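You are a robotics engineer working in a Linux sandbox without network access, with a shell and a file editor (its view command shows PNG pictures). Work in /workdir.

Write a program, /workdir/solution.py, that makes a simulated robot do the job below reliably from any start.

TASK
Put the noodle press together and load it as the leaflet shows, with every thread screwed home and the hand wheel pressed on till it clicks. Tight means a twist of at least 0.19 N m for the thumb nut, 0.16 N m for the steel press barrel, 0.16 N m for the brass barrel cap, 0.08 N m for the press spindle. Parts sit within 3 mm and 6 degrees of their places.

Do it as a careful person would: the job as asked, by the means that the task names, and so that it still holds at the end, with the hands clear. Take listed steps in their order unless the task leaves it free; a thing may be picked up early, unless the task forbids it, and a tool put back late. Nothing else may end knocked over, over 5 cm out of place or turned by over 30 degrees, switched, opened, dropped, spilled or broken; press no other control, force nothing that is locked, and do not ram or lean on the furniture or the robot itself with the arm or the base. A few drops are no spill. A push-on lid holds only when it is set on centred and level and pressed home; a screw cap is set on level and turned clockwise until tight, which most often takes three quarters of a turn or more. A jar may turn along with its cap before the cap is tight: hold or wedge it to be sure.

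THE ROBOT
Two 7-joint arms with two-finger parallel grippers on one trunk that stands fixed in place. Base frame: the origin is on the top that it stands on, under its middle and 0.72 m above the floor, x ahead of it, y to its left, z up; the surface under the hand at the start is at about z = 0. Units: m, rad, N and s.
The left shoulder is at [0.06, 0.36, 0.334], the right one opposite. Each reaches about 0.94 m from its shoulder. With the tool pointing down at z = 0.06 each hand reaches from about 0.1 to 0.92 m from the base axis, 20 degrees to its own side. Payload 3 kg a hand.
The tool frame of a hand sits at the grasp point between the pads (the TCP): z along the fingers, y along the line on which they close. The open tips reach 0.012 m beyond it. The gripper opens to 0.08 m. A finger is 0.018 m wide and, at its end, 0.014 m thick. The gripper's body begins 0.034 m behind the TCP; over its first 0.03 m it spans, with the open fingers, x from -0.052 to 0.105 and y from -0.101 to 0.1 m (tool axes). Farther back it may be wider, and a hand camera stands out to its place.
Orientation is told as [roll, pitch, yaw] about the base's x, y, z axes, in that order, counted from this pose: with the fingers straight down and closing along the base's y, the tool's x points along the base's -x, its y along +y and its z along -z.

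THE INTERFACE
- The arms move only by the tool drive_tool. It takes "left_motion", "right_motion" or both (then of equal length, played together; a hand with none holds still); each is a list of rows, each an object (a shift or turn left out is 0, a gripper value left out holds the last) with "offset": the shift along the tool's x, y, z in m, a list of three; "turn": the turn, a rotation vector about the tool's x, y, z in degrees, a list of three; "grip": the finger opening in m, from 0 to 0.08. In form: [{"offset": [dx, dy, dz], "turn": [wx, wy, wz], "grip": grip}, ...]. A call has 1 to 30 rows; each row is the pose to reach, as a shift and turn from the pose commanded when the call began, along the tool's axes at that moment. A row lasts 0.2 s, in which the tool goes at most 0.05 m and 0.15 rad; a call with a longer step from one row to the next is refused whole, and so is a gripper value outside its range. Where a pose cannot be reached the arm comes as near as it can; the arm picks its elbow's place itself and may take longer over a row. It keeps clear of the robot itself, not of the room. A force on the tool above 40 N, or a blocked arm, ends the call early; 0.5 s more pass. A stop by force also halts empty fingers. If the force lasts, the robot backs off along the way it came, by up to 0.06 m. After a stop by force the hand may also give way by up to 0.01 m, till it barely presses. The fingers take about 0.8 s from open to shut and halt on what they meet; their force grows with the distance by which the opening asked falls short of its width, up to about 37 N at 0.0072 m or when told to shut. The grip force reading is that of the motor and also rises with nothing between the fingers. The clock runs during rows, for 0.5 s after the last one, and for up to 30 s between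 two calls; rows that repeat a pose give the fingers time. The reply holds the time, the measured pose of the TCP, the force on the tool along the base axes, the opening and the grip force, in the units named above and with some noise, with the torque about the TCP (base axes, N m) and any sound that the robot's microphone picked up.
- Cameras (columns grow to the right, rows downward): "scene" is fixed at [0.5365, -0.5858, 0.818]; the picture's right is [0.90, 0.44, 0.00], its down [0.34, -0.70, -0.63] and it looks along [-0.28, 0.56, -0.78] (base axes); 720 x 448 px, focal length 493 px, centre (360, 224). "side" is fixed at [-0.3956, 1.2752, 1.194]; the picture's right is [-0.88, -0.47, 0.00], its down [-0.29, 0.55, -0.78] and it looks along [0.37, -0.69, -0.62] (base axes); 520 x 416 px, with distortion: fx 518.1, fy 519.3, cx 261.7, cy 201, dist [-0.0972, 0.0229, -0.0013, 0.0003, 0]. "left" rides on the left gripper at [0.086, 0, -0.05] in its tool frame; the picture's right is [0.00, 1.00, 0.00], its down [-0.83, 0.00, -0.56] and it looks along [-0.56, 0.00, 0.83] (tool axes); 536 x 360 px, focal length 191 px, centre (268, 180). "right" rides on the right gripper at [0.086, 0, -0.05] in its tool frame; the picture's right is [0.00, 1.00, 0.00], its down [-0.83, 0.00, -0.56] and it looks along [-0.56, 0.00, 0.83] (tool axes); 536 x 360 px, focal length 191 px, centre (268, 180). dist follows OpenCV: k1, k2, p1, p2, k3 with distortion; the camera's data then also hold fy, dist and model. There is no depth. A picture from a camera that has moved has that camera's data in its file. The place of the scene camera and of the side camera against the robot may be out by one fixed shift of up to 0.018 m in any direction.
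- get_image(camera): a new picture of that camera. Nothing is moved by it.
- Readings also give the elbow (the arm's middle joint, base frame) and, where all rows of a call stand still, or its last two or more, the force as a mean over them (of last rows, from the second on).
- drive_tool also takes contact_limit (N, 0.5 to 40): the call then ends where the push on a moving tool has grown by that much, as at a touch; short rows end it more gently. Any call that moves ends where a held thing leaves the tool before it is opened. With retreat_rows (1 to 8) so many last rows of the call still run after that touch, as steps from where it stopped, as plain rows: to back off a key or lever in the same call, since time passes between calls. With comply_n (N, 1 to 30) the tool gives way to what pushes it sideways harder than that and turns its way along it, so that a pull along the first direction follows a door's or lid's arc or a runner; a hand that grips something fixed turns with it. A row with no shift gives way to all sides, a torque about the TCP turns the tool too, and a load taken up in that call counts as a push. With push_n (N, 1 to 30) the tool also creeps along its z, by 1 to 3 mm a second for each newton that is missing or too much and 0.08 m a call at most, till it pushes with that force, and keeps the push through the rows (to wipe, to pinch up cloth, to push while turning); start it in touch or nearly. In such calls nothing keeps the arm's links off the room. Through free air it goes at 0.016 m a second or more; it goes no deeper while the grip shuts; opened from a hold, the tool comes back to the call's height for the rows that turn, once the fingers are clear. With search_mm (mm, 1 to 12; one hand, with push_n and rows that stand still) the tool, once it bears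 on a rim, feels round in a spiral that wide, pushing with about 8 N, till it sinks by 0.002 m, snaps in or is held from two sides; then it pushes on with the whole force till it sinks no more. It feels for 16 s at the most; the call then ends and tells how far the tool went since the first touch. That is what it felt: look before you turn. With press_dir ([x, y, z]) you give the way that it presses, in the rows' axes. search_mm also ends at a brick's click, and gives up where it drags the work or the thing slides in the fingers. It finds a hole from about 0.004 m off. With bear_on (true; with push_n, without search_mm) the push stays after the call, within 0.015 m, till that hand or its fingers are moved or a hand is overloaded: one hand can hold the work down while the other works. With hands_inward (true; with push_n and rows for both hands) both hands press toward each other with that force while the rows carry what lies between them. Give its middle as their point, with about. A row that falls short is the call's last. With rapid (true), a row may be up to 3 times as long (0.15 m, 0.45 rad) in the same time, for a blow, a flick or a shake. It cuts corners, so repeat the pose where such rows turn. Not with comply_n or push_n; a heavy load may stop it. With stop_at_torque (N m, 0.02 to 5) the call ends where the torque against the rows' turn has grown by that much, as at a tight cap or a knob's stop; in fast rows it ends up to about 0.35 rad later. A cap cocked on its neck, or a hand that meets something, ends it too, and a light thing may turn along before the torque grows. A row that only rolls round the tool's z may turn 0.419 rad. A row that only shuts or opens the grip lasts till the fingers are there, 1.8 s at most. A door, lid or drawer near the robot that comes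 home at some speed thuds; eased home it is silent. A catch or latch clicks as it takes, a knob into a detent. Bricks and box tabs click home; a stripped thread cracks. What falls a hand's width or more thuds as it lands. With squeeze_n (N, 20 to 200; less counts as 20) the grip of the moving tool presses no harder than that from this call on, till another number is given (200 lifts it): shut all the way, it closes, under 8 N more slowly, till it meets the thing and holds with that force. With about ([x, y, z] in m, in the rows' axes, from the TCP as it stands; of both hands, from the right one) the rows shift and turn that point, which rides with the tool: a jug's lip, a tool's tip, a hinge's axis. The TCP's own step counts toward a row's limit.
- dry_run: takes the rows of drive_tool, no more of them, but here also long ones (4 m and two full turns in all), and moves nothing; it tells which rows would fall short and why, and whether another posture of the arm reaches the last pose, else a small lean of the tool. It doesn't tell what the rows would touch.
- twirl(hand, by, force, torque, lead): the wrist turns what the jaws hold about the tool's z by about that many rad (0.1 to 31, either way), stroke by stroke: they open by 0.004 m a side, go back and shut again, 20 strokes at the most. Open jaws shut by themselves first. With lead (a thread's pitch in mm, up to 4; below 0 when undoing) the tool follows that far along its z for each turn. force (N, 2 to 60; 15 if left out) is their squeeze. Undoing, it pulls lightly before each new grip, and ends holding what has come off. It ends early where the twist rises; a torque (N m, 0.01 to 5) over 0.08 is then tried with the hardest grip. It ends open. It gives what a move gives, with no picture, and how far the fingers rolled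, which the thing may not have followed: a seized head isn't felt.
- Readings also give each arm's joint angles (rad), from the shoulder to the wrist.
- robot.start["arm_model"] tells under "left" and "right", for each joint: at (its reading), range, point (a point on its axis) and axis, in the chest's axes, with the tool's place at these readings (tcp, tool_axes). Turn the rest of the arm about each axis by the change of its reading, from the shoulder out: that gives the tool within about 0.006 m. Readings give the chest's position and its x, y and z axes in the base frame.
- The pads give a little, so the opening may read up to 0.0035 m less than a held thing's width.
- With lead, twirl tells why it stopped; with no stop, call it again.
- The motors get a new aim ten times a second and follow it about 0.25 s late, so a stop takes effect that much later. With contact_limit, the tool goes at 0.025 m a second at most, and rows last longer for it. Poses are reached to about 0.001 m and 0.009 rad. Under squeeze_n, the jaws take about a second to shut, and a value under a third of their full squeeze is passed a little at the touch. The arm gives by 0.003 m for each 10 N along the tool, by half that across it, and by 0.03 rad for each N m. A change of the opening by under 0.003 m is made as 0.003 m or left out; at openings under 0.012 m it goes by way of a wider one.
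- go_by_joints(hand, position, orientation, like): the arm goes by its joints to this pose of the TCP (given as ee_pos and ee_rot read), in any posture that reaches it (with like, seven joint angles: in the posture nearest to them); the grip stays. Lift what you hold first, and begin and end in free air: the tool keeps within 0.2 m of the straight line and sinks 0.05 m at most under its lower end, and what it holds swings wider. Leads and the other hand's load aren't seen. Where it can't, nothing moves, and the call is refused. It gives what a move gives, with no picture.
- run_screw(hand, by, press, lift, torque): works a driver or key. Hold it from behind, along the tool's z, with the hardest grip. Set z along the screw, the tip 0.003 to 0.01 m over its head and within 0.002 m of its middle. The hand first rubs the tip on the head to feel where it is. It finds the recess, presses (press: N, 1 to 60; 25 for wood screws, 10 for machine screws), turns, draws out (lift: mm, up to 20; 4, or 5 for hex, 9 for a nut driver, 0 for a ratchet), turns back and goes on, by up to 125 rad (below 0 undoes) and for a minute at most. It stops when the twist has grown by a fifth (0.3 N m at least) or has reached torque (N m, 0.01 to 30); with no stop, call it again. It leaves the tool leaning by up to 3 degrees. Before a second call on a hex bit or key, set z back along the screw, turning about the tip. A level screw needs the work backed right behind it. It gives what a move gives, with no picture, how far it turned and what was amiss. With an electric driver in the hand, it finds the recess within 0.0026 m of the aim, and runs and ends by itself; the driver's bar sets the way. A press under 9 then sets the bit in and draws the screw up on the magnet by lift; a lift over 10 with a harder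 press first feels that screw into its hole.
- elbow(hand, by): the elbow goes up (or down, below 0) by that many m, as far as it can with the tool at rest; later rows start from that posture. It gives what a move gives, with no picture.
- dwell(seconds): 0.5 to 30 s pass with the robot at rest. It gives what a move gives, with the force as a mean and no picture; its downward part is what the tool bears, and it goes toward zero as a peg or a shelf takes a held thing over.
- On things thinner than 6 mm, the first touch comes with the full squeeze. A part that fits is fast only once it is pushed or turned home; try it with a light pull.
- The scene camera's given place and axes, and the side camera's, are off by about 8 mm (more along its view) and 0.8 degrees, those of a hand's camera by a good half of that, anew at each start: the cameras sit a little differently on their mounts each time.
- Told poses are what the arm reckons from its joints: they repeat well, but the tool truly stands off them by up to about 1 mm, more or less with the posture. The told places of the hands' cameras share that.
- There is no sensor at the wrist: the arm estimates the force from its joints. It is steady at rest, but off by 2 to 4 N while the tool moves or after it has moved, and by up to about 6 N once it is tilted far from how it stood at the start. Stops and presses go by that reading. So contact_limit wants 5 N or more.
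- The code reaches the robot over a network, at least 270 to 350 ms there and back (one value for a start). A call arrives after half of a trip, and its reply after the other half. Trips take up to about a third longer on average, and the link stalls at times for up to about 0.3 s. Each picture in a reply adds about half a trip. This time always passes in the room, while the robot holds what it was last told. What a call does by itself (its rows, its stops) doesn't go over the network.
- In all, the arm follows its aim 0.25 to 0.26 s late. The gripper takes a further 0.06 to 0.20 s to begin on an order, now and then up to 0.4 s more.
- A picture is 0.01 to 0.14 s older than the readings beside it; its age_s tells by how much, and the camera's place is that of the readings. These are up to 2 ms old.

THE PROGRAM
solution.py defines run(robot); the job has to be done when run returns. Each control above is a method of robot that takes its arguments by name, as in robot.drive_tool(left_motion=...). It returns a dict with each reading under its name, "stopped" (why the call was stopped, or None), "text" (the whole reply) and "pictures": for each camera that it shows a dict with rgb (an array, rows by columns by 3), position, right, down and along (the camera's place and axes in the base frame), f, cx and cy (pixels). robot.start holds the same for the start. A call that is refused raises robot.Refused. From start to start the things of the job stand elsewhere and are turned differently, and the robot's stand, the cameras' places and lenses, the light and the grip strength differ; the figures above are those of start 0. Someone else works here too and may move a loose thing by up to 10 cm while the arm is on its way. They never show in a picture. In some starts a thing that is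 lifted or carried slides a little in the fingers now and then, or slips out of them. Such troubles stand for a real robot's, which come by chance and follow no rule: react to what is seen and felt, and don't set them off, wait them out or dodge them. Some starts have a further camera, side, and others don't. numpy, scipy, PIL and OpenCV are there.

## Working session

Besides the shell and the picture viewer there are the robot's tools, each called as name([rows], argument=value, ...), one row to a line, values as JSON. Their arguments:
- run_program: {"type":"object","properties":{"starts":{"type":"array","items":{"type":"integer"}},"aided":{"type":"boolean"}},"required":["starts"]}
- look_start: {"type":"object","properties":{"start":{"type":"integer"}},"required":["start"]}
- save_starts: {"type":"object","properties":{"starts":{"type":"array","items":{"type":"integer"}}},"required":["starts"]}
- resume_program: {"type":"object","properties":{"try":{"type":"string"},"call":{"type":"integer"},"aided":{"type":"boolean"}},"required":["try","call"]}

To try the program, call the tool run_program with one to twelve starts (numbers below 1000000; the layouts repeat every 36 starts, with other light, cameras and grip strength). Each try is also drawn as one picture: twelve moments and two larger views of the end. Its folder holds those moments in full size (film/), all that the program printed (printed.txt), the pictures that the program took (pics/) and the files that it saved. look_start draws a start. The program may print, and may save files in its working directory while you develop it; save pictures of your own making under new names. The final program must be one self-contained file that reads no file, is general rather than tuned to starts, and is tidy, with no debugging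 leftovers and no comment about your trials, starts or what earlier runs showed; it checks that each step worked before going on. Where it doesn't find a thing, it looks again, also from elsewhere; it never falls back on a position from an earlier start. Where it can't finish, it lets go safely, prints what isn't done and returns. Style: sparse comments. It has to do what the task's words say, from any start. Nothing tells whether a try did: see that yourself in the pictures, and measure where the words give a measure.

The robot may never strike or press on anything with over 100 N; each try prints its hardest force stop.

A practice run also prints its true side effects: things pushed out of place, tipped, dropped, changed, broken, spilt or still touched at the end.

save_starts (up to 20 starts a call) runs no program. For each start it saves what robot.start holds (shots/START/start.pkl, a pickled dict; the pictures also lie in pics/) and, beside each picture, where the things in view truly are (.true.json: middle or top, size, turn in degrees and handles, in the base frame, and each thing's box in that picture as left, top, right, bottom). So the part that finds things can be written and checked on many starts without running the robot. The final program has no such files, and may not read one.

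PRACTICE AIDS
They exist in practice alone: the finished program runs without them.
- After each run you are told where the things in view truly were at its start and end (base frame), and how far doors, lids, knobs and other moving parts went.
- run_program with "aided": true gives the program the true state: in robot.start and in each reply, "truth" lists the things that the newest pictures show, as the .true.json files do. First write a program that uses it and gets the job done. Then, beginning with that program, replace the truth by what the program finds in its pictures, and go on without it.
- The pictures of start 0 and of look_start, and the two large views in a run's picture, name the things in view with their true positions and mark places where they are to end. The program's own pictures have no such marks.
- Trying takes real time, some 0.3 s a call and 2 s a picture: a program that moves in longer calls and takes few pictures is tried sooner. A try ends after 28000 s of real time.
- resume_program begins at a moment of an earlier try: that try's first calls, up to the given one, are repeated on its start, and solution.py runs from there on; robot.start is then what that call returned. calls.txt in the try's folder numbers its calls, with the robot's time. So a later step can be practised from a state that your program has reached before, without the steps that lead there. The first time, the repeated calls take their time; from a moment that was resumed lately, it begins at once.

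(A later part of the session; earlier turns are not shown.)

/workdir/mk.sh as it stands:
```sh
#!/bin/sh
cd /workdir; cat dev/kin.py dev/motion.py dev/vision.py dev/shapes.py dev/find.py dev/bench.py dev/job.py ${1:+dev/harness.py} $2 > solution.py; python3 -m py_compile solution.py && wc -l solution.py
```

```bash
cd /workdir; sed -n 271,530p dev/job.py
```

```text
    def feel(self, arm, view):
        """Measures whether the held part has slid or turned in the fingers, or is gone."""
        part, (x, y, z) = arm.held, view.R.T
        part.p, part.R = view.p + view.R @ arm.hold[0], view.R @ arm.hold[1]
        width, fall = pinch(part, view.p, view.R)[2], unit(y * y[2] - UP)
        steps, best = np.arange(-4, 31) * 0.0005, None
        bar = 1.25 * agreement(part, [view], (), steps[2:7, None] * fall).max() + 0.03
        for tip, twist in product(np.arange(-6, 7) * 0.04, np.arange(-4, 5) * 0.015 if part.name == 'bridge' else (0,)):
            change = Rotation.from_rotvec(tip * y + twist * z).as_matrix()
            guess = Thing(part.name, view.p + change @ (part.p - view.p), change @ part.R)
            scores = agreement(guess, [view], (), steps[:, None] * fall) * (0.85 if tip else 1)
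            if scores.max() > bar:
                bar, best = scores.max(), (guess.p + steps[scores.argmax()] * fall, guess.R)
        if best:
            part.p, part.R = best
            part.free = np.array([np.r_[0.001 * fall, 0, 0, 0], np.r_[0, 0, 0, 0.01 * y]])
            adjust([part], [view])
        if part.name == 'bridge':
            part.free = np.array([np.r_[0, 0, 0, 0.01 * z], np.r_[0.0002 * x, 0, 0, 0], np.r_[0.0002 * y, 0, 0, 0]])
            adjust([part], [view])
        arm.carry(part, view.R.T @ (part.p - view.p), view.R.T @ part.R)
        part.free = np.diag([0.002, 0.002, 0.001, 0, 0, 0])[:3]
        adjust([part], [view])
        score = likeness(part, [view])
        if score < 0.55 and (part.name in SOFT or arm.opening < width - min(0.004, 0.6 * width)):
            arm.lose()
        return score

    def deliver(self, arm):
        """Brings the held part to its goal, or else to a free place on the table, and lets go of it there."""
        part, spec = arm.held, PARTS[arm.held.name]
        ranked = self.placings(arm, part, arm.hold, self.goal) if self.goal else []
        for tilt in (0, *LIES.get(part.name, ()))[part.name == 'spindle':]:
            if not ranked:
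                ways = [(later, goal, self.placings(arm, part, arm.hold, goal)) for later, goal in self.spots(part, tilt)]
                _, self.goal, ranked = min(ways, key=lambda x: x[0] + min([y[0] for y in x[2]], default=np.inf), default=(0, None, []))
        goal, self.goal = self.goal, None
        p, R = self.go(arm, ranked)[1]
        wanted = Thing(part.name, p - 0.003 * UP + R @ arm.hold[0], R @ arm.hold[1])
        views = self.sight(arm, int(raised(goal) and part.name not in WALLS))
        self.feel(arm, views[-1])
        if raised(goal):
            part.p = part.p + UP
            self.refit(self.named(spec.support), views, 0.003)
            seat = self.seat(part, spec.stop)
            wanted.moved(np.r_[seat.p - goal.p, wrap(seat.yaw - goal.yaw) * UP])
        if raised(goal) and part.name != 'dish':
            self.insert(arm, wanted)
        else:
            p, R = arm.bringing(wanted)
            arm.move(p + 0.008 * UP, R, speed=0.06)
            arm.line(p - 0.001 * UP, R, speed=0.01, contact_limit=6)
        if part.name == 'wheel' and raised(goal):
            self.press(arm)
        part.p, part.R = goal.p, goal.R if goal.lying or goal.tilt > 2 else turn(2, wanted.yaw)
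        arm.carry(None)
        arm.grip(arm.opening + PLAY)
        self.inspect(arm, part)

    def insert(self, arm, goal):
        """Lowers the held part into its seat, trying beside the aim where it catches on the rim."""
        spec = PARTS[arm.held.name]
        depth, along = spec.entry - spec.stop, unit(np.cross(arm.R[:, 1], UP))
        rings = (0, (0, 0)), (1, (0, 6, 3, 9)), (1.9, (0, 6, 2, 8, 4, 10)), (2.9, (0, 6))
        for radius, angle in [(r, a) for r, angles in rings for a in angles]:
            p, R = arm.bringing(goal)
            if angle_between(R, arm.R) > 0.15:
                break
            aim = p + radius / 1000 * turn(2, angle * np.pi / 6) @ along
            arm.move(aim + (depth + 0.003) * UP, R, speed=0.06)
            arm.line(aim - 0.001 * UP * (arm.held.name not in SOFT), R, speed=0.01, contact_limit=6)
            if arm.p[2] - p[2] < np.clip(0.003, 0.33 * depth, 0.55 * depth):
                return
            arm.line(np.r_[arm.p[:2], max(p[2] + depth, arm.p[2]) + 0.003], R, speed=0.04)
            self.feel(arm, self.look(arm))
        arm.line(arm.p + 0.03 * UP)
        raise Setback('it would not go in')

    def press(self, arm):
        """Pushes the held wheel down, harder each time, until it clicks."""
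        for force in (14, 22, 30):
            self.fast = 'snap' in self.sounds or 'click' in self.sounds
            if not self.fast:
                arm.play([{}] * 10, push_n=force, press_dir=list(-arm.R[2]))
        self.fast = 'snap' in self.sounds or 'click' in self.sounds

    def inspect(self, arm, part):
        """Draws the hand back and measures where the part has come to rest."""
        seated, part.sure = raised(part), False
        arm.line(arm.p - 0.03 * arm.R[:, 2], speed=0.08)
        arm.line(arm.p + (0.06 if part.name == 'dough' else 0.025) * UP, grip=0.03 if part.name == 'dish' else self.widest(arm.p, arm.R, arm.opening))
        views = self.sight(arm)
        part.sure = (self.gauge(part, views) if seated else self.refit(part, views, 0.02 if part.lying else 0.008)) > 0.5

    def gauge(self, part, views):
        """Measures how deep a part sits in its seat; gives its likeness there."""
        spec = PARTS[part.name]
        self.refit(self.named(spec.support), views, 0)
        part.p, part.R = self.seat(part, spec.home).p, turn(2, part.yaw)
        heights = np.arange(-0.002, spec.entry - spec.home + 0.003, 0.0005)[:, None] * UP
        part.p = part.p + heights[agreement(part, views, nearby(part, self.things), heights).argmax()]
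        return self.refit(part, views, 0, True)

    def fasten(self, part):
        """Takes a part that sits on its thread or peg from above, and screws or presses it down."""
        spec, above = PARTS[part.name], self.offset(part)[1]
        part.R = turn(2, part.yaw)
        p, best = part.at([0, 0, spec.grip + 0.001]), (np.inf, self.active, [], np.eye(3))
        for angle, hand in [(0, self.active), *product((0.03, 0.05), self.arms)]:
            if best[0] > 2 + 100 * angle:
                tip = lean(hand.shoulder - p, angle)
                options = [[(p + z * UP, tip @ down(yaw)) for z in (0.054, 0, -above)] for yaw in CIRCLE]
                arm, ranked = self.choose(options, self.blocks(part), spec.width + PLAY)
                best = min(best, (ranked[0][0] + 100 * angle if ranked else np.inf, arm, ranked, tip), key=lambda x: x[0])
        _, arm, ranked, tip = best
        R = tip @ down(np.arctan2(-arm.R[1, 0], -arm.R[0, 0]))
        if arm is not self.active or angle_between(R, arm.R) > 0.063 or np.linalg.norm((arm.p - p)[:2]) > 0.01:
            p, R, _ = self.approach(arm, part, ranked)
        arm.move(p + 0.025 * UP, R, grip=spec.width + PLAY, rest=2)
        if not arm.lower(p, R) and arm.p[2] > p[2] + 0.006:
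            part.sure, arm.failures = False, arm.failures + 2
            arm.line(arm.p + 0.04 * UP)
            raise Setback('the fingers did not get down to it')
        if part.name == 'wheel':
            arm.grip(0)
            self.press(arm)
            self.fast = self.fast or above < 0.0008
        else:
            turns = float(np.clip(above / spec.pitch * 2000 * np.pi + 6, 6, 31))
            stopped = self.call('twirl', hand=arm.side, by=turns, force=15, torque=spec.twist, lead=spec.pitch)['stopped'] or ''
            if 'no room' in stopped:
                arm.failures += 4
            else:
                # A thread that is tight from the first stroke on gives no rise in the twist.
                self.fast = self.tight and ('torque asked for' in stopped or above < 0.0015)
                self.tight, self.screwed = 'torque asked for' in stopped or self.fast, True
        if arm.opening < spec.width + PLAY - 0.003:
            arm.grip(spec.width + PLAY)
        self.inspect(arm, part)

    def seek(self, part, views, low, high):
        """The poses, best first, at which some views show a part: on the table, in the rack or on other things."""
        chart, base = Chart([view.without(self.things) for view in views], low, high), self.named('base')
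        found = chart.find(part.name, self.things, (0, *LIES.get(part.name, ())), 3, base.p, 0.35)
        if part.name == 'leg':
            fixed = [x for x in self.things if x.name not in ('leg', 'rack') or x in self.done]
            for rack in Chart(views, low, high).find('rack', fixed, near=base.p):
                self.things = [x for x in self.things if x.name != 'rack'] + [rack]
                found += racked(rack, views)
        if max([x.score for x in found], default=0) < CERTAIN:
            found += chart.askew(part.name, self.things)
        for leg in [x for x in found if x.name == 'leg' and x.lying]:
            orient(leg, facing(leg, chart.views, 4), nearby(leg, self.things))
        return distinct(found, 0.35)

    def hunt(self, part):
        """Looks for a part at its seat and round the place where it was last known, and then over the whole table."""
        spec, last, seen = PARTS[part.name], part.middle, []
        seat = self.seat(part, spec.home) if any(x.name == spec.support for x in self.things) else None
        self.things = [x for x in self.things if x is not part]
        if seat and np.linalg.norm((last - seat.p)[:2]) < 0.07:
            views, guess = self.peer(seat.middle + (spec.entry - spec.home) * UP), Thing(part.name, seat.p, seat.R)
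            guess.score = self.gauge(guess, views) if views else 0
            heights = {max(spec.entry - spec.home + z, 0) for z in (-1, -0.008, 0, 0.008)}
            seen = [guess] if guess.score > 0.75 else perched(seat, heights, views, nearby(seat, self.things))
        for enough, wide in ((0.7, False), (0.6, True)):
            if not seen or seen[0].score < enough:
                views = self.survey() if wide else self.overlook(last)
                for guess in self.seek(part, views, *(TABLE if wide else (last - 0.22, last + 0.22)))[:3] if views else ():
                    if not seen or seen[0].score < CERTAIN:
                        self.things.append(guess)
                        close = self.peer(guess.middle)
                        self.things.remove(guess)
                        found = self.seek(part, close + facing(guess, views, 2), guess.middle - 0.12, guess.middle + 0.12)
                        seen = distinct(seen + found, 0)
        if not seen or seen[0].score < 0.5:
            raise Setback('it is nowhere to be seen')
        part.p, part.R, part.sure = seen[0].p, seen[0].R, True
        # Where the rack has been moved, the leg that was found may be the one that was known elsewhere.
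        for twin in [x for x in self.things if x.name == part.name and x not in self.done and x.covers(part)]:
            twin.p, twin.sure = last * [1, 1, 0], False
        self.things.append(part)

    def prepare(self):
        """Gets to know the table and the cameras, and moves loose parts off the base plate."""
        for _ in range(PATIENCE):
            try:
                if not self.things:
                    self.explore()
                for arm in self.arms[::-1]:
                    self.tune(arm)
                plate = self.named('base').blocks()
                for part in [x for x in self.things if x.name in PARTS]:
                    for _ in range(4):
                        if self.active.held:
                            self.deliver(self.active)
                        elif not part.sure:
                            self.hunt(part)
                        elif clearance(plate, part.cloud(), 0) < 0.003:
                            self.take(part, aside=True)
                return
            except Setback as setback:
                print(setback)

    def build(self, name, side):
        """Works at one part until it is home; tells whether it is."""
        spec, self.side, self.sounds, self.shunned = PARTS[name], side, '', []
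        self.screwed, self.tight, self.fast = False, False, not spec.pitch and name != 'wheel'
        self.misses = setbacks = 0
        loose = [x for x in self.things if x.name == name and x not in self.done]
        part = min(loose, key=lambda x: self.offset(x)[0] + (not x.sure), default=Thing(name, self.named('base').p))
        part.sure = part.sure and bool(loose)
        for arm in self.arms:
            arm.failures = 0
        for _ in range(40):
            try:
                aside, above = self.offset(part)
                if self.active.held:
                    self.deliver(self.active)
                elif not part.sure:
                    self.hunt(part)
                elif aside < 0.0025 and part.tilt < 0.09 and -0.004 < above < 0.0025 and self.fast:
                    self.done.append(part)
                    return True
                elif aside < 0.0025 and part.tilt < 0.12 and -0.003 < above < spec.stop - spec.home + 0.002 \
                        and (spec.pitch or name == 'wheel'):
                    self.fasten(part)
                elif self.screwed and aside < 0.015 and -0.004 < above < spec.stop - spec.home - 0.002:
                    part.sure = False
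                    raise Setback('it is on its thread but seems out of place')
                else:
                    self.take(part)
            except Setback as setback:
                print(f'{spec.title}: {setback}')
                setbacks, self.shunned = setbacks + 1, self.shunned + [self.aim] * bool(self.aim)
                if setbacks > PATIENCE:
                    break
        return False

    def finish(self):
        """Sets down whatever is still held and takes both hands away."""
        for arm in sorted(self.arms, key=lambda arm: arm is not self.active):
            for _ in range(3):
                try:
                    if arm.held:
                        self.goal = None
                        self.deliver(arm)
                    self.park(arm)
                except Setback as setback:
                    print(setback)


def run(robot):
    job, steps = Job(robot), list(STEPS)
    job.prepare()
    while job.things and steps and job.build(*steps[0]):
        steps.pop(0)
    job.finish()
    print('not done: ' + ', '.join(PARTS[name].title for name, _ in steps) if steps else 'the press is built and loaded')
```

```bash
cd /workdir; cat dev/harness.py; cat dev/motion.py
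```

```text
# ---- dev harness (not part of the final program)
import pickle as _pk, sys as _sys, time as _tm, traceback as _tb
np.set_printoptions(precision=1, suppress=True, linewidth=220)
_LOG = open('log.txt', 'w')
_S = dict(n=0, truth={}, job=None, part=None, states=[])
_NAMES = {'leg': 'press leg', 'dish': 'green catch dish', 'bridge': 'blue press bridge', 'die': 'pierced brass die', 'ring': 'red seal ring',
          'dough': 'rice dough plug', 'piston': 'wooden piston', 'nut': 'thumb nut', 'barrel': 'steel press barrel', 'cap': 'brass barrel cap',
          'spindle': 'press spindle', 'wheel': 'black hand wheel', 'rack': 'leg rack'}


def _log(*a):
    j = _S['job']
    _LOG.write('%4d %6.1f ' % (_S['n'], j.last['t'] if j else 0) + ' '.join(str(x) for x in a) + '\n'); _LOG.flush()


def _desc(t):
    s = '%s p%s yaw %.1f tilt %.1f' % (t.name, t.p * 1000, np.degrees(t.yaw), np.degrees(np.arccos(np.clip(t.axis[2], -1, 1))))
    c = [x for x in _S.get('seen', []) if x['name'] == _NAMES.get(t.name)]
    if c:
        x = min(c, key=lambda x: np.linalg.norm(np.array(x['centre']) - t.middle))
        s += ' TRUE c%s foot %.0f yaw %s tilt %s' % (np.array(x['centre']) * 1000, x['foot_top_z'][0] * 1000, x['yaw'], x.get('tilt'))
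    return s


class _Spy:
    def __init__(s, r): s.r, s.start, s.Refused = r, r.start, r.Refused

    def __getattr__(s, name):
        def f(**k):
            _S['n'] += 1
            try:
                out = getattr(s.r, name)(**k)
            except s.Refused as e:
                _log(name, 'REFUSED', e); raise
            if out.get('truth'): _S['seen'] = out['truth']['things'] if isinstance(out['truth'], dict) else out['truth']
            if name == 'get_image':
                _S['pic'] = _S.get('pic', -1) + 1
            elif name == 'dry_run':
                if 'every row is in reach' not in out['text']: _log('  dry', out['text'][:260].replace('\n', ' '))
            else:
                h = k.get('hand') or ('left' if 'left_motion' in k else 'right')
                who = [x.name for x in _tb.extract_stack()[:-1] if x.name not in ('call', 'play', 'drive', 'line', 'move', 'lower', '<genexpr>', '_newline', '_newdrive', 'f')][-1]
                extra = ' '.join(x for x in out['text'].split('\n') if x.startswith(('heard', 'stopped', 'note')) or 'short' in x or 'rolled' in x)
                _log('  ', who, h[0], np.array(out[h + '_ee_pos']) * 1000, np.round(np.degrees(out[h + '_ee_rot'])), 'F', np.array(out[h + '_wrist_force']), 'open %.1f %.0fN' % (out[h + '_opening'] * 1000, out[h + '_gripper_force']),
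                     'q', np.array(out[h + '_joint angles']) if who in ('travel', 'park') else '', {a: b for a, b in k.items() if 'motion' not in a and a != 'hand'} or '', extra[:300] or out['stopped'] or '')
            return out
        return f


def _wrap(cls, name, before=None, after=None):
    old = getattr(cls, name)

    def new(self, *a, **k):
        if before: before(self, *a, **k)
        r = old(self, *a, **k)
        if after: after(self, r, *a, **k)
        return r
    setattr(cls, name, new)


def _state(j, tag, views=()):
    _S['states'].append(dict(tag=tag, n=_S['n'], things=[(t.name, t.p.copy(), t.R.copy()) for t in j.things], seen=_S.get('seen'),
                             views=[(v.n, v.side, v.open) for v in views], room=j.room if tag == 'explore' else None,
                             arms={a.side: dict(error=a.lens.error.copy(), grey=a.lens.grey, mount=a.mount, shift=a.shift, skew=a.skew, hold=a.hold, held=a.held and a.held.name) for a in j.arms}))
    if len(_S['states']) % 5 == 0: _pk.dump(_S['states'], open('states.pkl', 'wb'))


def _tag(j, v, arm):
    v.n, v.side, v.open = _S['pic'], arm.side, arm.opening


_wrap(Bench, 'look', after=_tag)
_wrap(Bench, 'explore', after=lambda j, r: (_state(j, 'explore'), [_log('found', _desc(t), '%.2f' % getattr(t, 'score', 0)) for t in j.things], _log('lens', [a.lens.error * 1000 for a in j.arms])))
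_wrap(Bench, 'tune', after=lambda j, r, arm: _log('tuned', arm.side, arm.lens.error * 1000, _desc(j.named('base'))))
_wrap(Bench, 'refit', before=lambda j, t, views, *a, **k: _state(j, 'refit ' + t.name, views), after=lambda j, r, t, views, *a, **k: _log('refit %.2f' % r, _desc(t), 'views', [v.n for v in views]))
_wrap(Job, 'hunt', before=lambda j, t: _log('HUNT', _desc(t)), after=lambda j, r, t: _log('hunted', _desc(t)))
_wrap(Job, 'feel', before=lambda j, arm, view: (_state(j, 'feel', [view]), _S.update(h=arm.hold)),
      after=lambda j, r, arm, view: _log('feel %.2f' % r, 'moved', (arm.hold[0] - _S['h'][0]) * 1000, Rotation.from_matrix(arm.hold[1] @ _S['h'][1].T).as_rotvec(degrees=True), _desc(arm.held), 'view', view.n))
_wrap(Job, 'take', before=lambda j, t, **k: _log('TAKE', _desc(t), k), after=lambda j, r, t, **k: _log('took with', j.active.side, 'goal', _desc(j.goal)[:70], 'hold', j.active.hold[0] * 1000) if j.active.held else _log('take: replan'))
_wrap(Job, 'deliver', before=lambda j, arm: _log('DELIVER', arm.side))
_wrap(Job, 'seek', before=lambda j, t, views, *a: _state(j, 'seek ' + t.name, [v for v in views if hasattr(v, 'n')]), after=lambda j, r, t, views, *a: _log('seek', [(_desc(x)[:60], '%.2f' % x.score) for x in r]))
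_wrap(Job, 'fasten', before=lambda j, t: _log('FASTEN', _desc(t), np.array(j.offset(t)) * 1000))
_wrap(Job, 'build', before=lambda j, *a: _log('=== BUILD', a, 'cpu %.0f' % _tm.process_time()))
_line = Arm.line


def _newline(a, p=None, R=None, *x, **k):
    r = _line(a, p, R, *x, **k)
    if p is not None: _LOG.write('                 miss %s %.1f mrad\n' % ((a.p - p) * 1000, 0 if R is None else angle_between(a.R, R) * 1000))
    return r


Arm.line = _newline
_drive = Arm.drive


def _newdrive(a, poses, *x, **k):
    r = _drive(a, poses, *x, **k)
    if not r and not a.bot.last['stopped']:
        i = min(range(len(poses)), key=lambda i: np.linalg.norm(poses[i][0] - a.p) + 0.1 * angle_between(poses[i][1], a.R))
        _log('drive fell short: nearest row', i, 'of', len(poses), (a.p - poses[i][0]) * 1000, '%.0f mrad' % (1000 * angle_between(poses[i][1], a.R)), a.bot.last['text'][:200].replace('\n', ' '))
    return r


Arm.drive = _newdrive
_print = print


def print(*a):
    _log('!!!', *a)
    if _S.get('said') != a: _print('%d' % _S['n'], *[str(x)[:110] for x in a])
    _S['said'] = a


_init = Bench.__init__


def _newinit(self, robot):
    _init(self, robot); _S['job'] = self


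Bench.__init__ = _newinit
_run = run


def run(robot):
    try:
        _run(_Spy(robot))
    except Exception:
        _log(_tb.format_exc()); _print(_tb.format_exc()[-600:])
    _pk.dump(_S['states'], open('states.pkl', 'wb'))
    import resource
    _print('t %.0f cpu %.0f rss %d' % (_S['job'].last['t'], _tm.process_time(), resource.getrusage(0).ru_maxrss / 1000))


def unit(v):
    return np.asarray(v, float) / (np.linalg.norm(v) + 1e-12)


def lean(direction, angle):
    """The rotation that tips the vertical toward a level direction."""
    return Rotation.from_rotvec(angle * unit(np.cross(UP, direction))).as_matrix()


def angle_between(A, B):
    return np.arccos(np.clip(((A * B).sum((-1, -2)) - 1) / 2, -1, 1))


def block(*planes):
    """A convex block as ten planes (normal, distance)."""
    return np.resize(np.array(planes, float), (10, 4))


def prism(points, yaw=0.0, *cuts):
    """An upright eight-sided block round some points."""
    a = yaw + np.arange(8) * np.pi / 4
    normals = np.vstack([np.c_[np.cos(a), np.sin(a), 0 * a], UP])
    return block(*np.c_[normals, (np.asarray(points) @ normals.T).max(0)], *cuts)


def clearance(blocks, centres, radii):
    """The least gap between convex blocks and each set of balls, up to 0.06."""
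    gap, blocks = np.full(centres.shape[:-2], 0.06), np.reshape(blocks, (-1, 10, 4))
    low, high = centres.reshape(-1, 3).min(0), centres.reshape(-1, 3).max(0)
    least = (blocks[..., :3] @ (high + low) - abs(blocks[..., :3]) @ (high - low)) / 2 - blocks[..., 3]
    for planes in blocks[least.max(1) < 0.06 + np.max(radii)]:
        distance = (centres @ planes[:, :3].T - planes[:, 3]).max(-1) - radii
        gap = np.minimum(gap, distance.min(-1))
    return gap


def ball_gap(centres, radii, others, other_radii):
    apart = np.linalg.norm(centres[..., :, None, :] - others[..., None, :, :], axis=-1)
    return (apart - radii[:, None] - other_radii).min((-1, -2))


def hand_balls(opening):
    """Balls (x, y, z, radius) that cover the hand, in the tool's axes."""
    balls = [(x, y, -0.048, 0.014) for x in (-0.008, 0.008) for y in np.linspace(-0.088, 0.088, 11)]
    balls += [(0, y, -0.072, 0.032) for y in np.linspace(-0.072, 0.072, 7)]
    balls += [(0, y, -0.125, 0.045) for y in (-0.045, 0, 0.045)] + [(0, 0, -0.17, 0.05)]
    balls += [(0.088, 0, -0.054, 0.024), (0.06, 0, -0.07, 0.016)]
    balls += [(-0.04, y, z, 0.016) for y in (-0.011, 0.011) for z in (-0.056, -0.078)]
    for s in (-1, 1):
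        balls += [(x, s * (opening / 2 + y), z, r) for x in (-0.004, 0.004)
                  for y, z, r in ((0.007, 0.005, 0.007), (0.008, -0.005, 0.008), (0.014, -0.022, 0.012))]
    return np.array(balls)


def hand_gap(p, R, blocks, balls):
    return clearance(blocks, p[..., None, :] + balls[:, :3] @ R.swapaxes(-1, -2), balls[:, 3])


def picture_axes(picture):
    return Rotation.from_matrix(np.stack([picture[k] for k in ('right', 'down', 'along')], 1)).as_matrix()


def mounting(shots):
    """From (picture, p, R): the camera's place and axes on the tool, and the shift and skew of the pose readings."""
    axes, places = np.array([picture_axes(x[0]) for x in shots]), np.array([x[0]['position'] - x[1] for x in shots])
    R, skew = np.array([x[2] for x in shots]), np.eye(3)
    for _ in range(12):
        mount = Rotation.from_matrix((skew @ R).swapaxes(1, 2) @ axes).mean().as_matrix()
        skew = Rotation.from_matrix(axes @ (R @ mount).swapaxes(1, 2)).mean().as_matrix()
    slopes = np.vstack([np.c_[skew @ x, np.eye(3)] for x in R] + [np.diag([0, 0, 0, 0.1, 0.1, 1])[3:]])
    solved = np.linalg.lstsq(slopes, np.r_[places.ravel(), 0, 0, 0], rcond=None)[0]
    return (solved[:3], mount), solved[3:], skew


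def straight(p0, R0, p1, R1, speed=0.22):
    """The poses, one to a row, along a straight line."""
    twist = Rotation.from_matrix(R0.T @ R1).as_rotvec()
    count = int(max(np.linalg.norm(p1 - p0) / (0.2 * speed), np.linalg.norm(twist) / 0.13)) + 1
    return [(p0 + (p1 - p0) * f, R0 @ Rotation.from_rotvec(twist * f).as_matrix()) for f in np.arange(1, count + 1) / count]


class Setback(Exception):
    pass


class Arm(Chain):
    def __init__(self, bot, side):
        super().__init__(side, bot.robot.start)
        self.bot, self.side = bot, side
        self.outward = 1 if side == 'left' else -1
        self.shift, self.skew, self.mount, self.lens = np.zeros(3), np.eye(3), None, Lens()
        self.held, self.hold, self.load = None, None, np.zeros((0, 4))
        self.failures, self.wary, self.trail = 0, False, []

    def reading(self, name):
        return np.array(self.bot.last[f'{self.side}_{name}'])

    p = property(lambda self: self.reading('ee_pos') + self.shift)
    R = property(lambda self: self.skew @ Rotation.from_euler('xyz', self.reading('ee_rot')).as_matrix() @ DOWN)
    q = property(lambda self: self.reading('joint angles'))
    force = property(lambda self: self.reading('wrist_force'))
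    opening = property(lambda self: float(self.reading('opening')))
    twin = property(lambda self: next(arm for arm in self.bot.arms if arm is not self))

    def poses(self, Q):
        tool, tcp = self.frames(Q)[6:]
        return tcp @ self.flip + self.shoulder, self.flip @ tool @ self.flip

    def balls(self, Q):
        """Balls that cover the arm: 12 for its foot and upper arm, 5 for its forearm, 4 for its wrist, 6 for its hand."""
        Q = np.atleast_2d(Q)
        upper, elbow, fore, wrist, roll, head, tool, tcp = self.frames(Q)
        across, bend = 0.07 * turn(2, Q[:, 0])[:, :, 1], elbow - CRANK * fore[:, :, 0]
        crown = wrist - WRIST * head[:, :, 0]
        parts = [(0 * elbow + foot[:3], foot[3]) for foot in FOOT]
        parts += [(across, 0.06), (-across, 0.06), (0.11 * upper[:, :, 2], 0.06), (0.22 * upper[:, :, 2], 0.06)]
        parts += [(elbow, 0.1)] + [(bend + (wrist - bend) * f, 0.062) for f in (0.25, 0.45, 0.65, 0.85)]
        parts += [(wrist, 0.058), (wrist - 0.07 * self.outward * roll[:, :, 1], 0.055),
                  (crown - 0.035 * head[:, :, 2], 0.05), (crown + 0.03 * head[:, :, 2], 0.05)]
        parts += [(tcp + tool @ np.array(at), r) for at, r in (
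            ((0, -0.07, -0.07), 0.036), ((0, 0, -0.09), 0.045), ((0, 0.07, -0.07), 0.036),
            ((0.088, 0, -0.054), 0.024), ((0, -0.04, -0.005), 0.018), ((0, 0.04, -0.005), 0.018))]
        centres, radii = zip(*parts)
        return np.stack(centres, 1) @ self.flip + self.shoulder, np.array(radii)

    def gaps(self, Q, blocks, twin_q):
        """The least gap to the robot's own body, and that of the arm's links to the room."""
        centres, radii = self.balls(Q)
        own = ball_gap(centres[:, 17:], radii[17:], centres[:, :12], radii[:12])
        others, other_radii = self.twin.balls(twin_q)
        others, other_radii = np.vstack([others[0], POLE]), np.r_[other_radii + 0.028, np.full(len(POLE), 0.04)]
        own = np.minimum(own, ball_gap(centres[:, 10:], radii[10:], others, other_radii))
        return own, clearance(blocks, centres[:, 13:21], radii[13:21])

    def strain(self, Q, blocks):
        """A cost for each posture: low in the middle of the joints' ranges and away from everything."""
        margin = np.minimum(Q - self.low, self.high - Q)
        own, room = self.gaps(Q, blocks, PARKED)
        cost = 2 * (np.clip(1 - margin / [0.3, 0.3, 0.3, 0.2, 0.3, 0.3, 0.5], 0, 1) ** 2).sum(1)
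        cost += abs(Q[:, 2]) + 0.6 * abs(Q[:, 4]) + 0.5 * np.clip(abs(Q[:, 0]) - 1.8, 0, 9) + 3 * np.clip(0.9 - Q[:, 3], 0, 9)
        cost += 4 * np.clip(1 - own / 0.05, 0, 9) ** 2 + 4 * np.clip(1 - room / 0.04, 0, 9) ** 2
        return np.where((own > 0.005) & (room > 0.005) & (margin.min(1) > 0.02), cost, np.inf)

    def posture(self, poses, blocks):
        """The best posture for the first pose from which the following ones are reached smoothly, and its cost."""
        later = None
        for p, R in reversed(poses):
            Q = self.solve(p, R)
            Q = Q[(abs(Q[:, 2]) < 1.8) & (abs(Q[:, 4]) < 1.7) & (Q[:, 0] + Q[:, 2] > -2.3)]
            cost = self.strain(Q, blocks) + CRAMPED * ((abs(Q[:, 2]) > 1.3) | (abs(Q[:, 4]) > 1.45)) if len(Q) else np.zeros(0)
            if later is not None and len(Q):
                step = np.linalg.norm(Q[:, None] - later[0], axis=-1)
                cost = (np.maximum(cost[:, None], later[1]) + np.where(step > 1.2, np.inf, 0.5 * step)).min(1)
            later = Q[cost < np.inf], cost[cost < np.inf]
            if not len(later[0]):
                return None, np.inf
        return later[0][later[1].argmin()], later[1].min()

    def rows(self, poses):
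        p0, R0, twist, rows = self.p, self.R, np.zeros(3), []
        for p, R in poses:
            short = Rotation.from_matrix(R0.T @ R).as_rotvec()
            long = short * (1 - 2 * np.pi / max(np.linalg.norm(short), 1e-9))
            twist = min(short, long, key=lambda way: np.linalg.norm(way - twist))
            rows.append({'offset': list(R0.T @ (p - p0)), 'turn': list(np.degrees(twist))})
        return rows

    def reaches(self, poses):
        picked = [poses[i] for i in np.unique(np.linspace(0, len(poses) - 1, 30).round().astype(int))]
        try:
            return 'every row is in reach' in self.bot.ask('dry_run', **{self.side + '_motion': self.rows(picked)})
        except self.bot.robot.Refused:
            return False

    def play(self, rows, **options):
        stopped = self.bot.call('drive_tool', **{self.side + '_motion': rows}, **options)['stopped']
        if self.held and 'left the tool' in (stopped or ''):
            self.lose()
        return stopped

    def drive(self, poses, grip=None, **options):
        """Plays poses as rows; tells whether the tool got to the last."""
        while poses:
            (p, R), chunk, poses = poses[:20][-1], poses[:20], poses[20:]
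            rows = self.rows(chunk + chunk[-1:])
            if grip is not None:
                rows = [dict(row, grip=float(grip)) for row in rows]
            if self.play(rows, **options) or np.linalg.norm(self.p - p) > 0.007 or angle_between(self.R, R) > 0.03 + 0.02 * (not poses):
                return False
        return True

    def line(self, p=None, R=None, speed=0.22, rest=0, **options):
        poses = straight(self.p, self.R, self.p if p is None else p, self.R if R is None else R, speed)
        return self.drive(poses + poses[-1:] * rest, **options)

    def move(self, *pose, **options):
        if not self.line(*pose, **options):
            raise Setback(f'the {self.side} hand did not get where it was sent')

    def lower(self, p, R):
        """Goes slowly to a pose; tells whether it got there. A touch counts once it is felt twice at one place."""
        for _ in range(4):
            before = self.p
            if self.line(p, R, speed=0.02, contact_limit=9) or np.linalg.norm(self.p - p) < 0.003:
                return True
            if np.linalg.norm(self.p - before) < 0.002:
                break
        return False

    def roll(self, angle):
        count = int(abs(angle) / 0.35) + 1
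        return not self.play([{'turn': [0, 0, np.degrees(angle) * min(i + 1, count) / count]} for i in range(count + 1)])

    def untwist(self, p, R):
        """Goes by the joints to a pose high in free air, in a posture like that of rest."""
        angles = Rotation.from_matrix(self.skew.T @ R @ DOWN).as_euler('xyz')
        self.bot.call('go_by_joints', hand=self.side, position=list(p - self.shift), orientation=list(angles), like=list(PARKED))

    def carry(self, part, *hold):
        """Notes what the hand holds, with its place and axes in the tool's."""
        self.held, self.hold, self.load = part, hold, np.zeros((0, 4))
        if part:
            points = Thing(part.name, *hold).cloud()
            self.load = np.insert(points[::len(points) // 40 + 1], 3, 0.015 if part.name == 'dish' else 0.001, axis=1)

    def bringing(self, goal):
        """The pose of the tool that has the held part at a goal."""
        R = goal.R @ self.hold[1].T
        return goal.p - R @ self.hold[0], R

    def lose(self):
        part = self.held
        part.p, part.sure = (self.p + self.R @ self.hold[0]) * [1, 1, 0], False
        self.carry(None)
        self.grip(self.opening + PLAY)
        raise Setback('it is not in the fingers')

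    def grip(self, opening, **options):
        self.play([{'grip': float(np.clip(opening, 0, 0.08))}], **options)

    def swing(self, q0, q1, start):
        """The tool's poses, one to a row, while the joints go evenly from q0 to q1."""
        p, R = self.poses(np.linspace(q0, q1, 200))
        fade = np.linspace(1, 0, 200)[:, None]
        p = p + (start[0] - p[0]) * fade
        R = Rotation.from_rotvec(Rotation.from_matrix(start[1] @ R[0].T).as_rotvec() * fade).as_matrix() @ R
        way = np.cumsum(np.maximum(np.linalg.norm(np.diff(p, axis=0), axis=1) / 0.04, angle_between(R[1:], R[:-1]) / 0.11))
        picked = np.searchsorted(way, np.linspace(0, way[-1], int(way[-1]) + 2)[1:] - 1e-9) + 1
        return [(p[i], R[i]) for i in picked]

    def sweep_gap(self, q0, q1, blocks):
        """The least gap to the room on an even way between two postures; -1 if that comes near the robot itself."""
        Q = np.linspace(q0, q1, int(abs(q1 - q0).max() / 0.05) + 4)
        own, room = self.gaps(Q, blocks, self.twin.q)
        if own.min() < min(own[0], own[-1], 0.02) - 0.005:
            return -1
        return min(hand_gap(*self.poses(Q), blocks, np.vstack([hand_balls(self.opening), self.load])).min(), room.min())

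    def lifted(self, q, p, R):
        """(height, posture) as the tool rises from a pose, as far as it can."""
        out = []
        for height in (0, 0.025, 0.05, 0.08, 0.11, 0.15, 0.2, 0.25):
            Q = np.vstack([self.solve(p + height * UP, R, flipped) for flipped in {False, abs(q[4]) > 1.3}])
            Q = Q[abs(Q - q)[:, 3:].max(1) < 0.8]
            cost = 0.3 * np.linalg.norm(Q - q, axis=1) + self.strain(Q, []) if len(Q) else np.array([np.inf])
            if cost.min() == np.inf:
                break
            q = Q[cost.argmin()]
            out.append((height, q))
        return out or [(0, q)]

    def routes(self, goal, blocks):
        """Ways to a posture, each as legs of poses: rise, swing (by way of a rest posture if need be), sink."""
        p, R = (x[0] for x in self.poses(goal))
        lifts = self.lifted(self.q, self.p, self.R), self.lifted(goal, p, R)
        tight = min([0.004] + [self.sweep_gap(x[-1][1], x[-1][1], blocks) for x in lifts]) - 0.002
        plans = (None, 0.02), (RESTS[0], 0.012), (RESTS[1], 0.012), (None, 0.005), (RESTS[0], tight), (None, tight)
        for least, (rest, gap) in product((0.08, 0) if self.wary else (0,), plans):
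            starts, ends = ([x for x in lift if x[0] >= least] or lift[-1:] for lift in lifts)
            if rest is None:
                pairs = sorted(product(starts, ends), key=lambda pair: pair[0][0] ** 1.3 + pair[1][0] ** 1.3)
                vias, (a, b) = [], next(((a, b) for a, b in pairs if self.sweep_gap(a[1], b[1], blocks) > gap), (None, None))
            else:
                vias = [np.r_[np.clip(x[0], -1.0, 1.0), rest, x[6]] for x in (starts[-1][1], goal)]
                a = next((a for a in starts if self.sweep_gap(a[1], vias[0], blocks) > gap), None)
                b = next((b for b in ends if self.sweep_gap(vias[1], b[1], blocks) > gap), None)
            if a and b and (not vias or self.sweep_gap(*vias, blocks) > gap):
                (rise, q), (sink, end) = a, b
                legs = [straight(self.p, self.R, self.p + rise * UP, self.R)] if rise else []
                for stop in vias + [end]:
                    legs.append(self.swing(q, stop, legs[-1][-1] if legs else (self.p, self.R)))
                    q = stop
                yield legs + [straight(*legs[-1][-1], p, R, 0.12)] * bool(sink)

    def travel(self, goal, blocks, then=(), grip=None):
        """Goes to a posture's pose, if the poses that are to follow are in reach as well."""
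        for legs in self.routes(goal, blocks):
            if self.reaches(sum(legs, []) + list(then)):
                gently, start = {'contact_limit': 15} if self.wary else {}, (self.p, self.R)
                for leg in legs:
                    way = [(self.p, self.R)] + leg
                    self.wary = not self.drive(leg, **(dict(gently, grip=grip) if leg is legs[-1] else {}))
                    if self.wary:
                        here = np.argmin([np.linalg.norm(p - self.p) + 0.2 * angle_between(R, self.R) for p, R in way])
                        self.failures += 1
                        self.line(*way[max(here - 1, 0)], speed=0.1)
                        raise Setback(f'the {self.side} arm was held up on its way')
                self.trail.append(sum(legs, [start]))
                return True
        return False

    def retrace(self, blocks):
        """Goes back the way of the last travel, if that is still free."""
        if not self.trail:
            return False
        *way, end = self.trail.pop()
        way = straight(self.p, self.R, *end) + way[::-1]
        gaps = hand_gap(*(np.array(x) for x in zip(*way)), blocks, np.vstack([hand_balls(self.opening), self.load]))
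        return gaps.min() > min(gaps[0], 0) - 0.001 and self.drive(way, contact_limit=15)
```

```bash
cd /workdir; cat dev/bench.py; ls runs 2>/dev/null | tail -n 40; ls
```

```text
CIRCLE = np.arange(24) * np.pi / 12
TABLE = (-0.08, -0.95), (0.7, 0.95)
FLOOR = block([0, 0, 1, 0])
FIXTURES = [prism([[-0.112, -0.03, 0.1], [-0.112, 0.03, 0], [0.052, -0.03, 0], [0.052, 0.03, 0]]),
            prism([[x, y, 0.055] for x in (-0.055, 0.035) for y in (-0.045, 0.045)])]
MAST_SHADE = np.array([[x, y, 0] for x in (0, 0.11) for y in (-0.04, 0.04)])
UNSEEN = [block([0, 0, 1, 0.11]), block([0, 0, 1, 0.25], [-0.819, 0, 0.574, -0.342]), block([-1, 0, 0, -0.78])]
SURVEY = ((-0.9, 0.36, 0.24, 0, 0.45), (-0.1, 0.36, 0.24, 0, 0.45), (0.7, 0.36, 0.24, 0, 0.45), (1.3, 0.36, 0.24, 0, 0.45),
          (1.1, 0.42, 0.24, 3, 0), (0.6, 0.46, 0.26, 3, 0), (-0.2, 0.42, 0.26, 3, 0), (-0.9, 0.42, 0.24, 1.5, 0.2))


class Bench:
    """The robot and what it knows of the table."""

    def __init__(self, robot):
        self.robot, self.last, self.sounds = robot, robot.start, ''
        self.arms = [Arm(self, side) for side in ('left', 'right')]
        self.room, self.things, self.active, self.surveys = UNSEEN, [], None, 0
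        self.aim, self.shunned = None, []

    def call(self, name, **arguments):
        try:
            self.last = getattr(self.robot, name)(**arguments)
        except self.robot.Refused as refusal:
            raise Setback(f'{name} was refused: {refusal}') from None
        self.sounds += ''.join(line for line in self.last['text'].split('\n') if line.startswith('heard'))
        return self.last

    def ask(self, name, **arguments):
        return getattr(self.robot, name)(**arguments)['text']

    def picture(self, arm):
        return self.robot.get_image(camera=arm.side)['pictures'][arm.side]

    def look(self, arm):
        return View(self.picture(arm), arm.lens, arm.mount, arm.opening)

    def named(self, name):
        return next(thing for thing in self.things if thing.name == name)

    def blocks(self, *skipped):
        skipped += tuple(arm.held for arm in self.arms)
        return np.array(self.room + [b for thing in self.things if thing not in skipped for b in thing.blocks()])

    def park(self, arm):
        (p,), (R,) = arm.poses(PARKED)
        for attempt in range(6):
            if np.linalg.norm(arm.p - p) < 0.02 or arm.travel(PARKED, [*self.blocks(), FLOOR]):
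                break
            if attempt == 0:
                arm.line(np.r_[arm.p[:2], 0.5], speed=0.12)
            elif attempt == 1 and arm.p[2] > 0.38:
                arm.untwist(p + 0.2 * UP, R)
            elif attempt == 5 or not arm.retrace(self.blocks()):
                raise Setback(f'the {arm.side} arm has no way to its rest')
        arm.trail = []
        if abs(arm.q - PARKED).max() > 0.4 and not arm.held:
            with suppress(Setback):
                arm.untwist(p, R)

    def rank(self, arm, options, blocks, opening, graze=0.0):
        """(cost, posture, poses) for those lists of poses that the arm can go through with the hand clear, or all but at the last."""
        balls, out = hand_balls(opening), []
        for poses in options:
            p, R = (np.array(x) for x in zip(*poses))
            gaps = np.minimum(hand_gap(p, R, blocks, balls), 4 * hand_gap(p, R, [FLOOR], balls[balls[:, 2] < -0.03]) - 0.01)
            q, cost = arm.posture(poses, blocks) if min(*gaps[:-1], gaps[-1] + graze, gaps[0]) > 0.0005 else (None, None)
            if q is not None:
                cost += 3 * max(0, 1 - gaps.min() / 0.02) ** 2 + 3000 * max(0, 0.0005 - gaps[-1]) + arm.failures
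                cost += 2 * sum(hand is arm and np.linalg.norm(at - p[-1]) < 0.02 and angle_between(axes, R[-1]) < 0.4
                                for hand, at, axes in self.shunned)
                out.append((cost, q, poses))
        return sorted(out, key=lambda option: option[0])

    def choose(self, options, blocks, opening):
        """The arm that suits some options best, with its ranking of them."""
        ranked = {arm: self.rank(arm, options, blocks, opening) for arm in self.arms}
        return min(ranked.items(), key=lambda x: (x[1][0][0] if x[1] else np.inf) + 2 * (x[0] is not self.active))

    def widest(self, p, R, least):
        """How far the fingers have room to open at a pose."""
        gaps = {x: min(hand_gap(p, R, self.blocks(), hand_balls(x)), 0.003) for x in (0.08, 0.06, 0.04, least) if x >= least}
        return max(gaps, key=gaps.get)

    def go(self, arm, ranked, least=None, needed=True):
        """Takes the hand to the first pose of the best option that proves to be in reach; gives that option's poses."""
        for afresh in range(1 + needed) if ranked else ():
            self.park(arm.twin)
            self.active = arm
            if afresh or (abs(arm.q[2]) > 1.8 or abs(arm.q[4]) > 1.7) and not arm.held:
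                self.park(arm)
            for _, q, poses in sorted(ranked, key=lambda option: option[0] + 0.15 * abs(option[1] - arm.q).max())[:8]:
                self.aim = arm, *poses[-1]
                if arm.travel(q, [*self.blocks(), FLOOR], poses[1:], None if least is None else self.widest(*poses[0], least)):
                    return poses
                self.shunned.append(self.aim)
        if needed:
            arm.failures += 2
            raise Setback(f'the {arm.side} arm found no way')

    def sight(self, arm, rolls=1):
        """Views with the hand rolled round its own axis, and a last one from where it is."""
        p, R, q = arm.p, arm.R, arm.q
        views, sides, balls = [], set(), np.vstack([hand_balls(arm.opening), arm.load])
        for angle in (1.6, -1.6, 1.1, -1.1, 0.7, -0.7):
            Q = q + np.linspace(0, -arm.outward * angle, 9)[:, None] * np.eye(7)[6]
            if len(sides) < rolls and (angle > 0) not in sides and arm.low[6] + 0.2 < Q[-1, 6] < arm.high[6] - 0.2 \
                    and arm.gaps(Q, [], arm.twin.q)[0].min() > 0.015 and hand_gap(*arm.poses(Q), [*self.blocks(), FLOOR], balls).min() > 0.008:
                sides.add(angle > 0)
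                if arm.roll(angle):
                    views.append(self.look(arm))
                    arm.roll(-angle)
                else:
                    arm.move(p, R)
        arm.move(p, R)
        return views + [self.look(arm)]

    def survey(self):
        """Views of the whole table from both hands, from other places each time."""
        room, self.room, views = self.room, UNSEEN, []
        try:
            for arm in self.arms:
                self.park(arm.twin)
                shots, self.active = [], arm
                for swing, radius, z, roll, tilt in SURVEY:
                    way = -arm.outward * swing + 0.3 * np.sin(2 * self.surveys)
                    pose = arm.shoulder * [1, 1, 0] + [radius * np.cos(way), radius * np.sin(way), z], down(way - arm.outward * roll) @ turn(1, tilt)
                    q, _ = arm.posture([pose], self.blocks())
                    if q is not None and arm.travel(q, self.blocks(), grip=0.08):
                        arm.line()
                        shots.append((self.picture(arm), arm.p, arm.R))
                if arm.mount is None:
                    arm.mount, arm.shift, arm.skew = mounting(shots)
                    arm.lens.grey = np.median([shot[0]['rgb'][:240:8, ::8] for shot in shots], axis=(0, 1, 2))
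                views += [View(shot[0], arm.lens, arm.mount) for shot in shots]
        finally:
            self.room, self.surveys = room, self.surveys + 1
        return views

    def overlook(self, point):
        """Views of the table round a point, from four sides."""
        views = []
        for way in np.arange(4) * np.pi / 2:
            options = [[(point * [1, 1, 0] + turn(2, way + aside) @ [-reach, 0, z], down(way + aside) @ turn(1, tilt))]
                       for aside in (-0.5, 0, 0.5) for z in (0.24, 0.27) for reach, tilt in ((0.03, 0), (0.1, 0), (0.12, 0.45), (0.2, 0.45))]
            with suppress(Setback):
                if self.go(self.active, self.rank(self.active, options, self.blocks(), 0.08), 0.08, False):
                    views += self.sight(self.active, 0)
        return views

    def peer(self, point):
        """Views of a point from close by."""
        views = []
        for distance, tilt in ((0.08, 0), (0.1, 0.5), (0.15, 0), (0.15, 0.7)):
            hands = [down(yaw) @ turn(1, tilt) for yaw in CIRCLE[::2]]
            with suppress(Setback):
                if len(views) < 2 and self.go(*self.choose([[(point - distance * R[:, 2], R)] for R in hands], self.blocks(), 0.08), 0.08, False):
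                    views += self.sight(self.active, 2)
        return views

    def explore(self):
        """Finds the base plate, the leaflets, the parts and the room that other things take up."""
        for arm in self.arms:
            arm.line(np.r_[min(arm.p[0], 0.58) if arm.p[2] > 0.29 else arm.p[0], arm.p[1], max(arm.p[2], 0.37)])
        for arm in sorted(self.arms, key=lambda arm: -arm.outward * arm.p[1]):
            self.park(arm)
        views, lenses = self.survey(), [arm.lens for arm in self.arms]
        calibrate(views, lenses)
        chart = Chart(views, *TABLE)
        things = chart.find('base', [])
        if not things:
            raise Setback('the base plate was not found')
        base = things[0]
        leaflets = [x for x in chart.find('leaflet', things, count=6, least=0.55) if 0.27 < x.p[0] < 0.6]
        things += leaflets
        for name in ('rack', 'bridge', 'dish', 'ring', 'cap', 'die', 'nut', 'wheel', 'piston', 'dough', 'barrel', 'spindle'):
            things += chart.find(name, things, LIES[name] if name == 'spindle' else (0,), 1 + (name == 'nut'), base.p)
            if name in ('dish', 'barrel'):
                adjust([x for x in things if x.name != 'leaflet'], views, lenses=lenses)
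        things += [leg for rack in things if rack.name == 'rack' for leg in racked(rack, views)[:2]]
        chart = Chart(views, (-0.08, base.p[1] - 0.62), (0.7, base.p[1] + 0.62))
        beyond = [block([0, 0, 1, 0.11], [0, -side, 0, -0.62 - side * base.p[1]]) for side in (-1, 1)]
        sill = block([-1, 0, 0, -max([x.p[0] for x in leaflets] + [0.43]) - 0.185])
        self.things, self.room = things, FIXTURES + beyond + [sill] + chart.clutter([x.cloud() for x in things] + [MAST_SHADE])

    def tune(self, arm):
        """Measures the camera's place on the hand more finely, from close above the base plate or a large part."""
        for target in [x for x in self.things if x.name in ('base', 'bridge', 'dish', 'cap') and not arm.lens.tuned]:
            options = [[(target.p + z * UP, down(yaw)) for z in (0.15, 0.075)] for yaw in CIRCLE]
            ranked = [(cost + abs(q[6] + 0.8), q, poses) for cost, q, poses in self.rank(arm, options, self.blocks(), 0.08) if cost < 4]
            views = []
            for pose in self.go(arm, ranked, 0.08, False) or ():
                arm.move(*pose)
                views += self.sight(arm, 2)
            if views:
                near = [x for x in self.things if x.name not in ('leaflet', 'leg', 'spindle') and np.linalg.norm(x.p - target.p) < 0.3]
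                adjust(near, views, [x for x in self.things if x.name in ('leaflet', 'leg', 'barrel')], (4, 3, 2, 1.5, 1.5), [arm.lens])
                arm.lens.tuned = True
                return

    def refit(self, thing, views, radius=0.004, tips=False):
        """Corrects a thing's pose from views of it; gives its likeness there."""
        others, turning = nearby(thing, self.things), thing.lying or thing.name in ANGULAR
        if radius:
            thing.free = ON_TABLE if turning else ON_TABLE[:2]
            turns = np.arange(-8, 9) * 0.05 if radius > 0.01 else np.arange(-3, 4) * 0.03
            search(thing, views, radius, turns if turning else (0,), others)
        free = [np.r_[0.003 * axis, 0, 0, 0] for axis in np.eye(3)[:2]] + [np.r_[0, 0, 0.001 * (len(views) > 1) + 1e-5, 0, 0, 0]]
        free += [np.r_[0, 0, 0, 0.05 * UP]] * bool(turning)
        if thing.lying:
            free += [np.r_[0, 0, 0, 0.03 * unit(np.cross(thing.axis, UP))]]
        elif tips:
            free += [np.r_[0, 0, 0, 0.02 * axis] for axis in np.eye(3)[:2]]
        thing.free = np.array(free)
        adjust([thing], views, others)
        if thing.name == 'leg' and thing.lying:
            orient(thing, views, others)
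        return likeness(thing, views, others)
024_start1
024_start21
024_start26
024_start30
024_start4
025_start13
025_start18
025_start2
025_start27
025_start3
025_start34
025_start6
025_start8
026_start13
026_start2
026_start26
027_start42
027_start43
027_start44
027_start45
027_start47
027_start52
027_start58
027_start63
027_start67
027_start70
028_start36
028_start37
028_start38
028_start39
028_start40
028_start46
029_start41
029_start48
029_start49
029_start50
029_start51
029_start53
030_start41
030_start52
__pycache__
dev
dev_old_022
dev_old_025
dev_old_027
mk.sh
pics
runs
shots
solution.py
start0
tmp
```

```bash
cd /workdir; cp -r dev dev_old_031; ./mk.sh dev
```

```text
1939 solution.py
```

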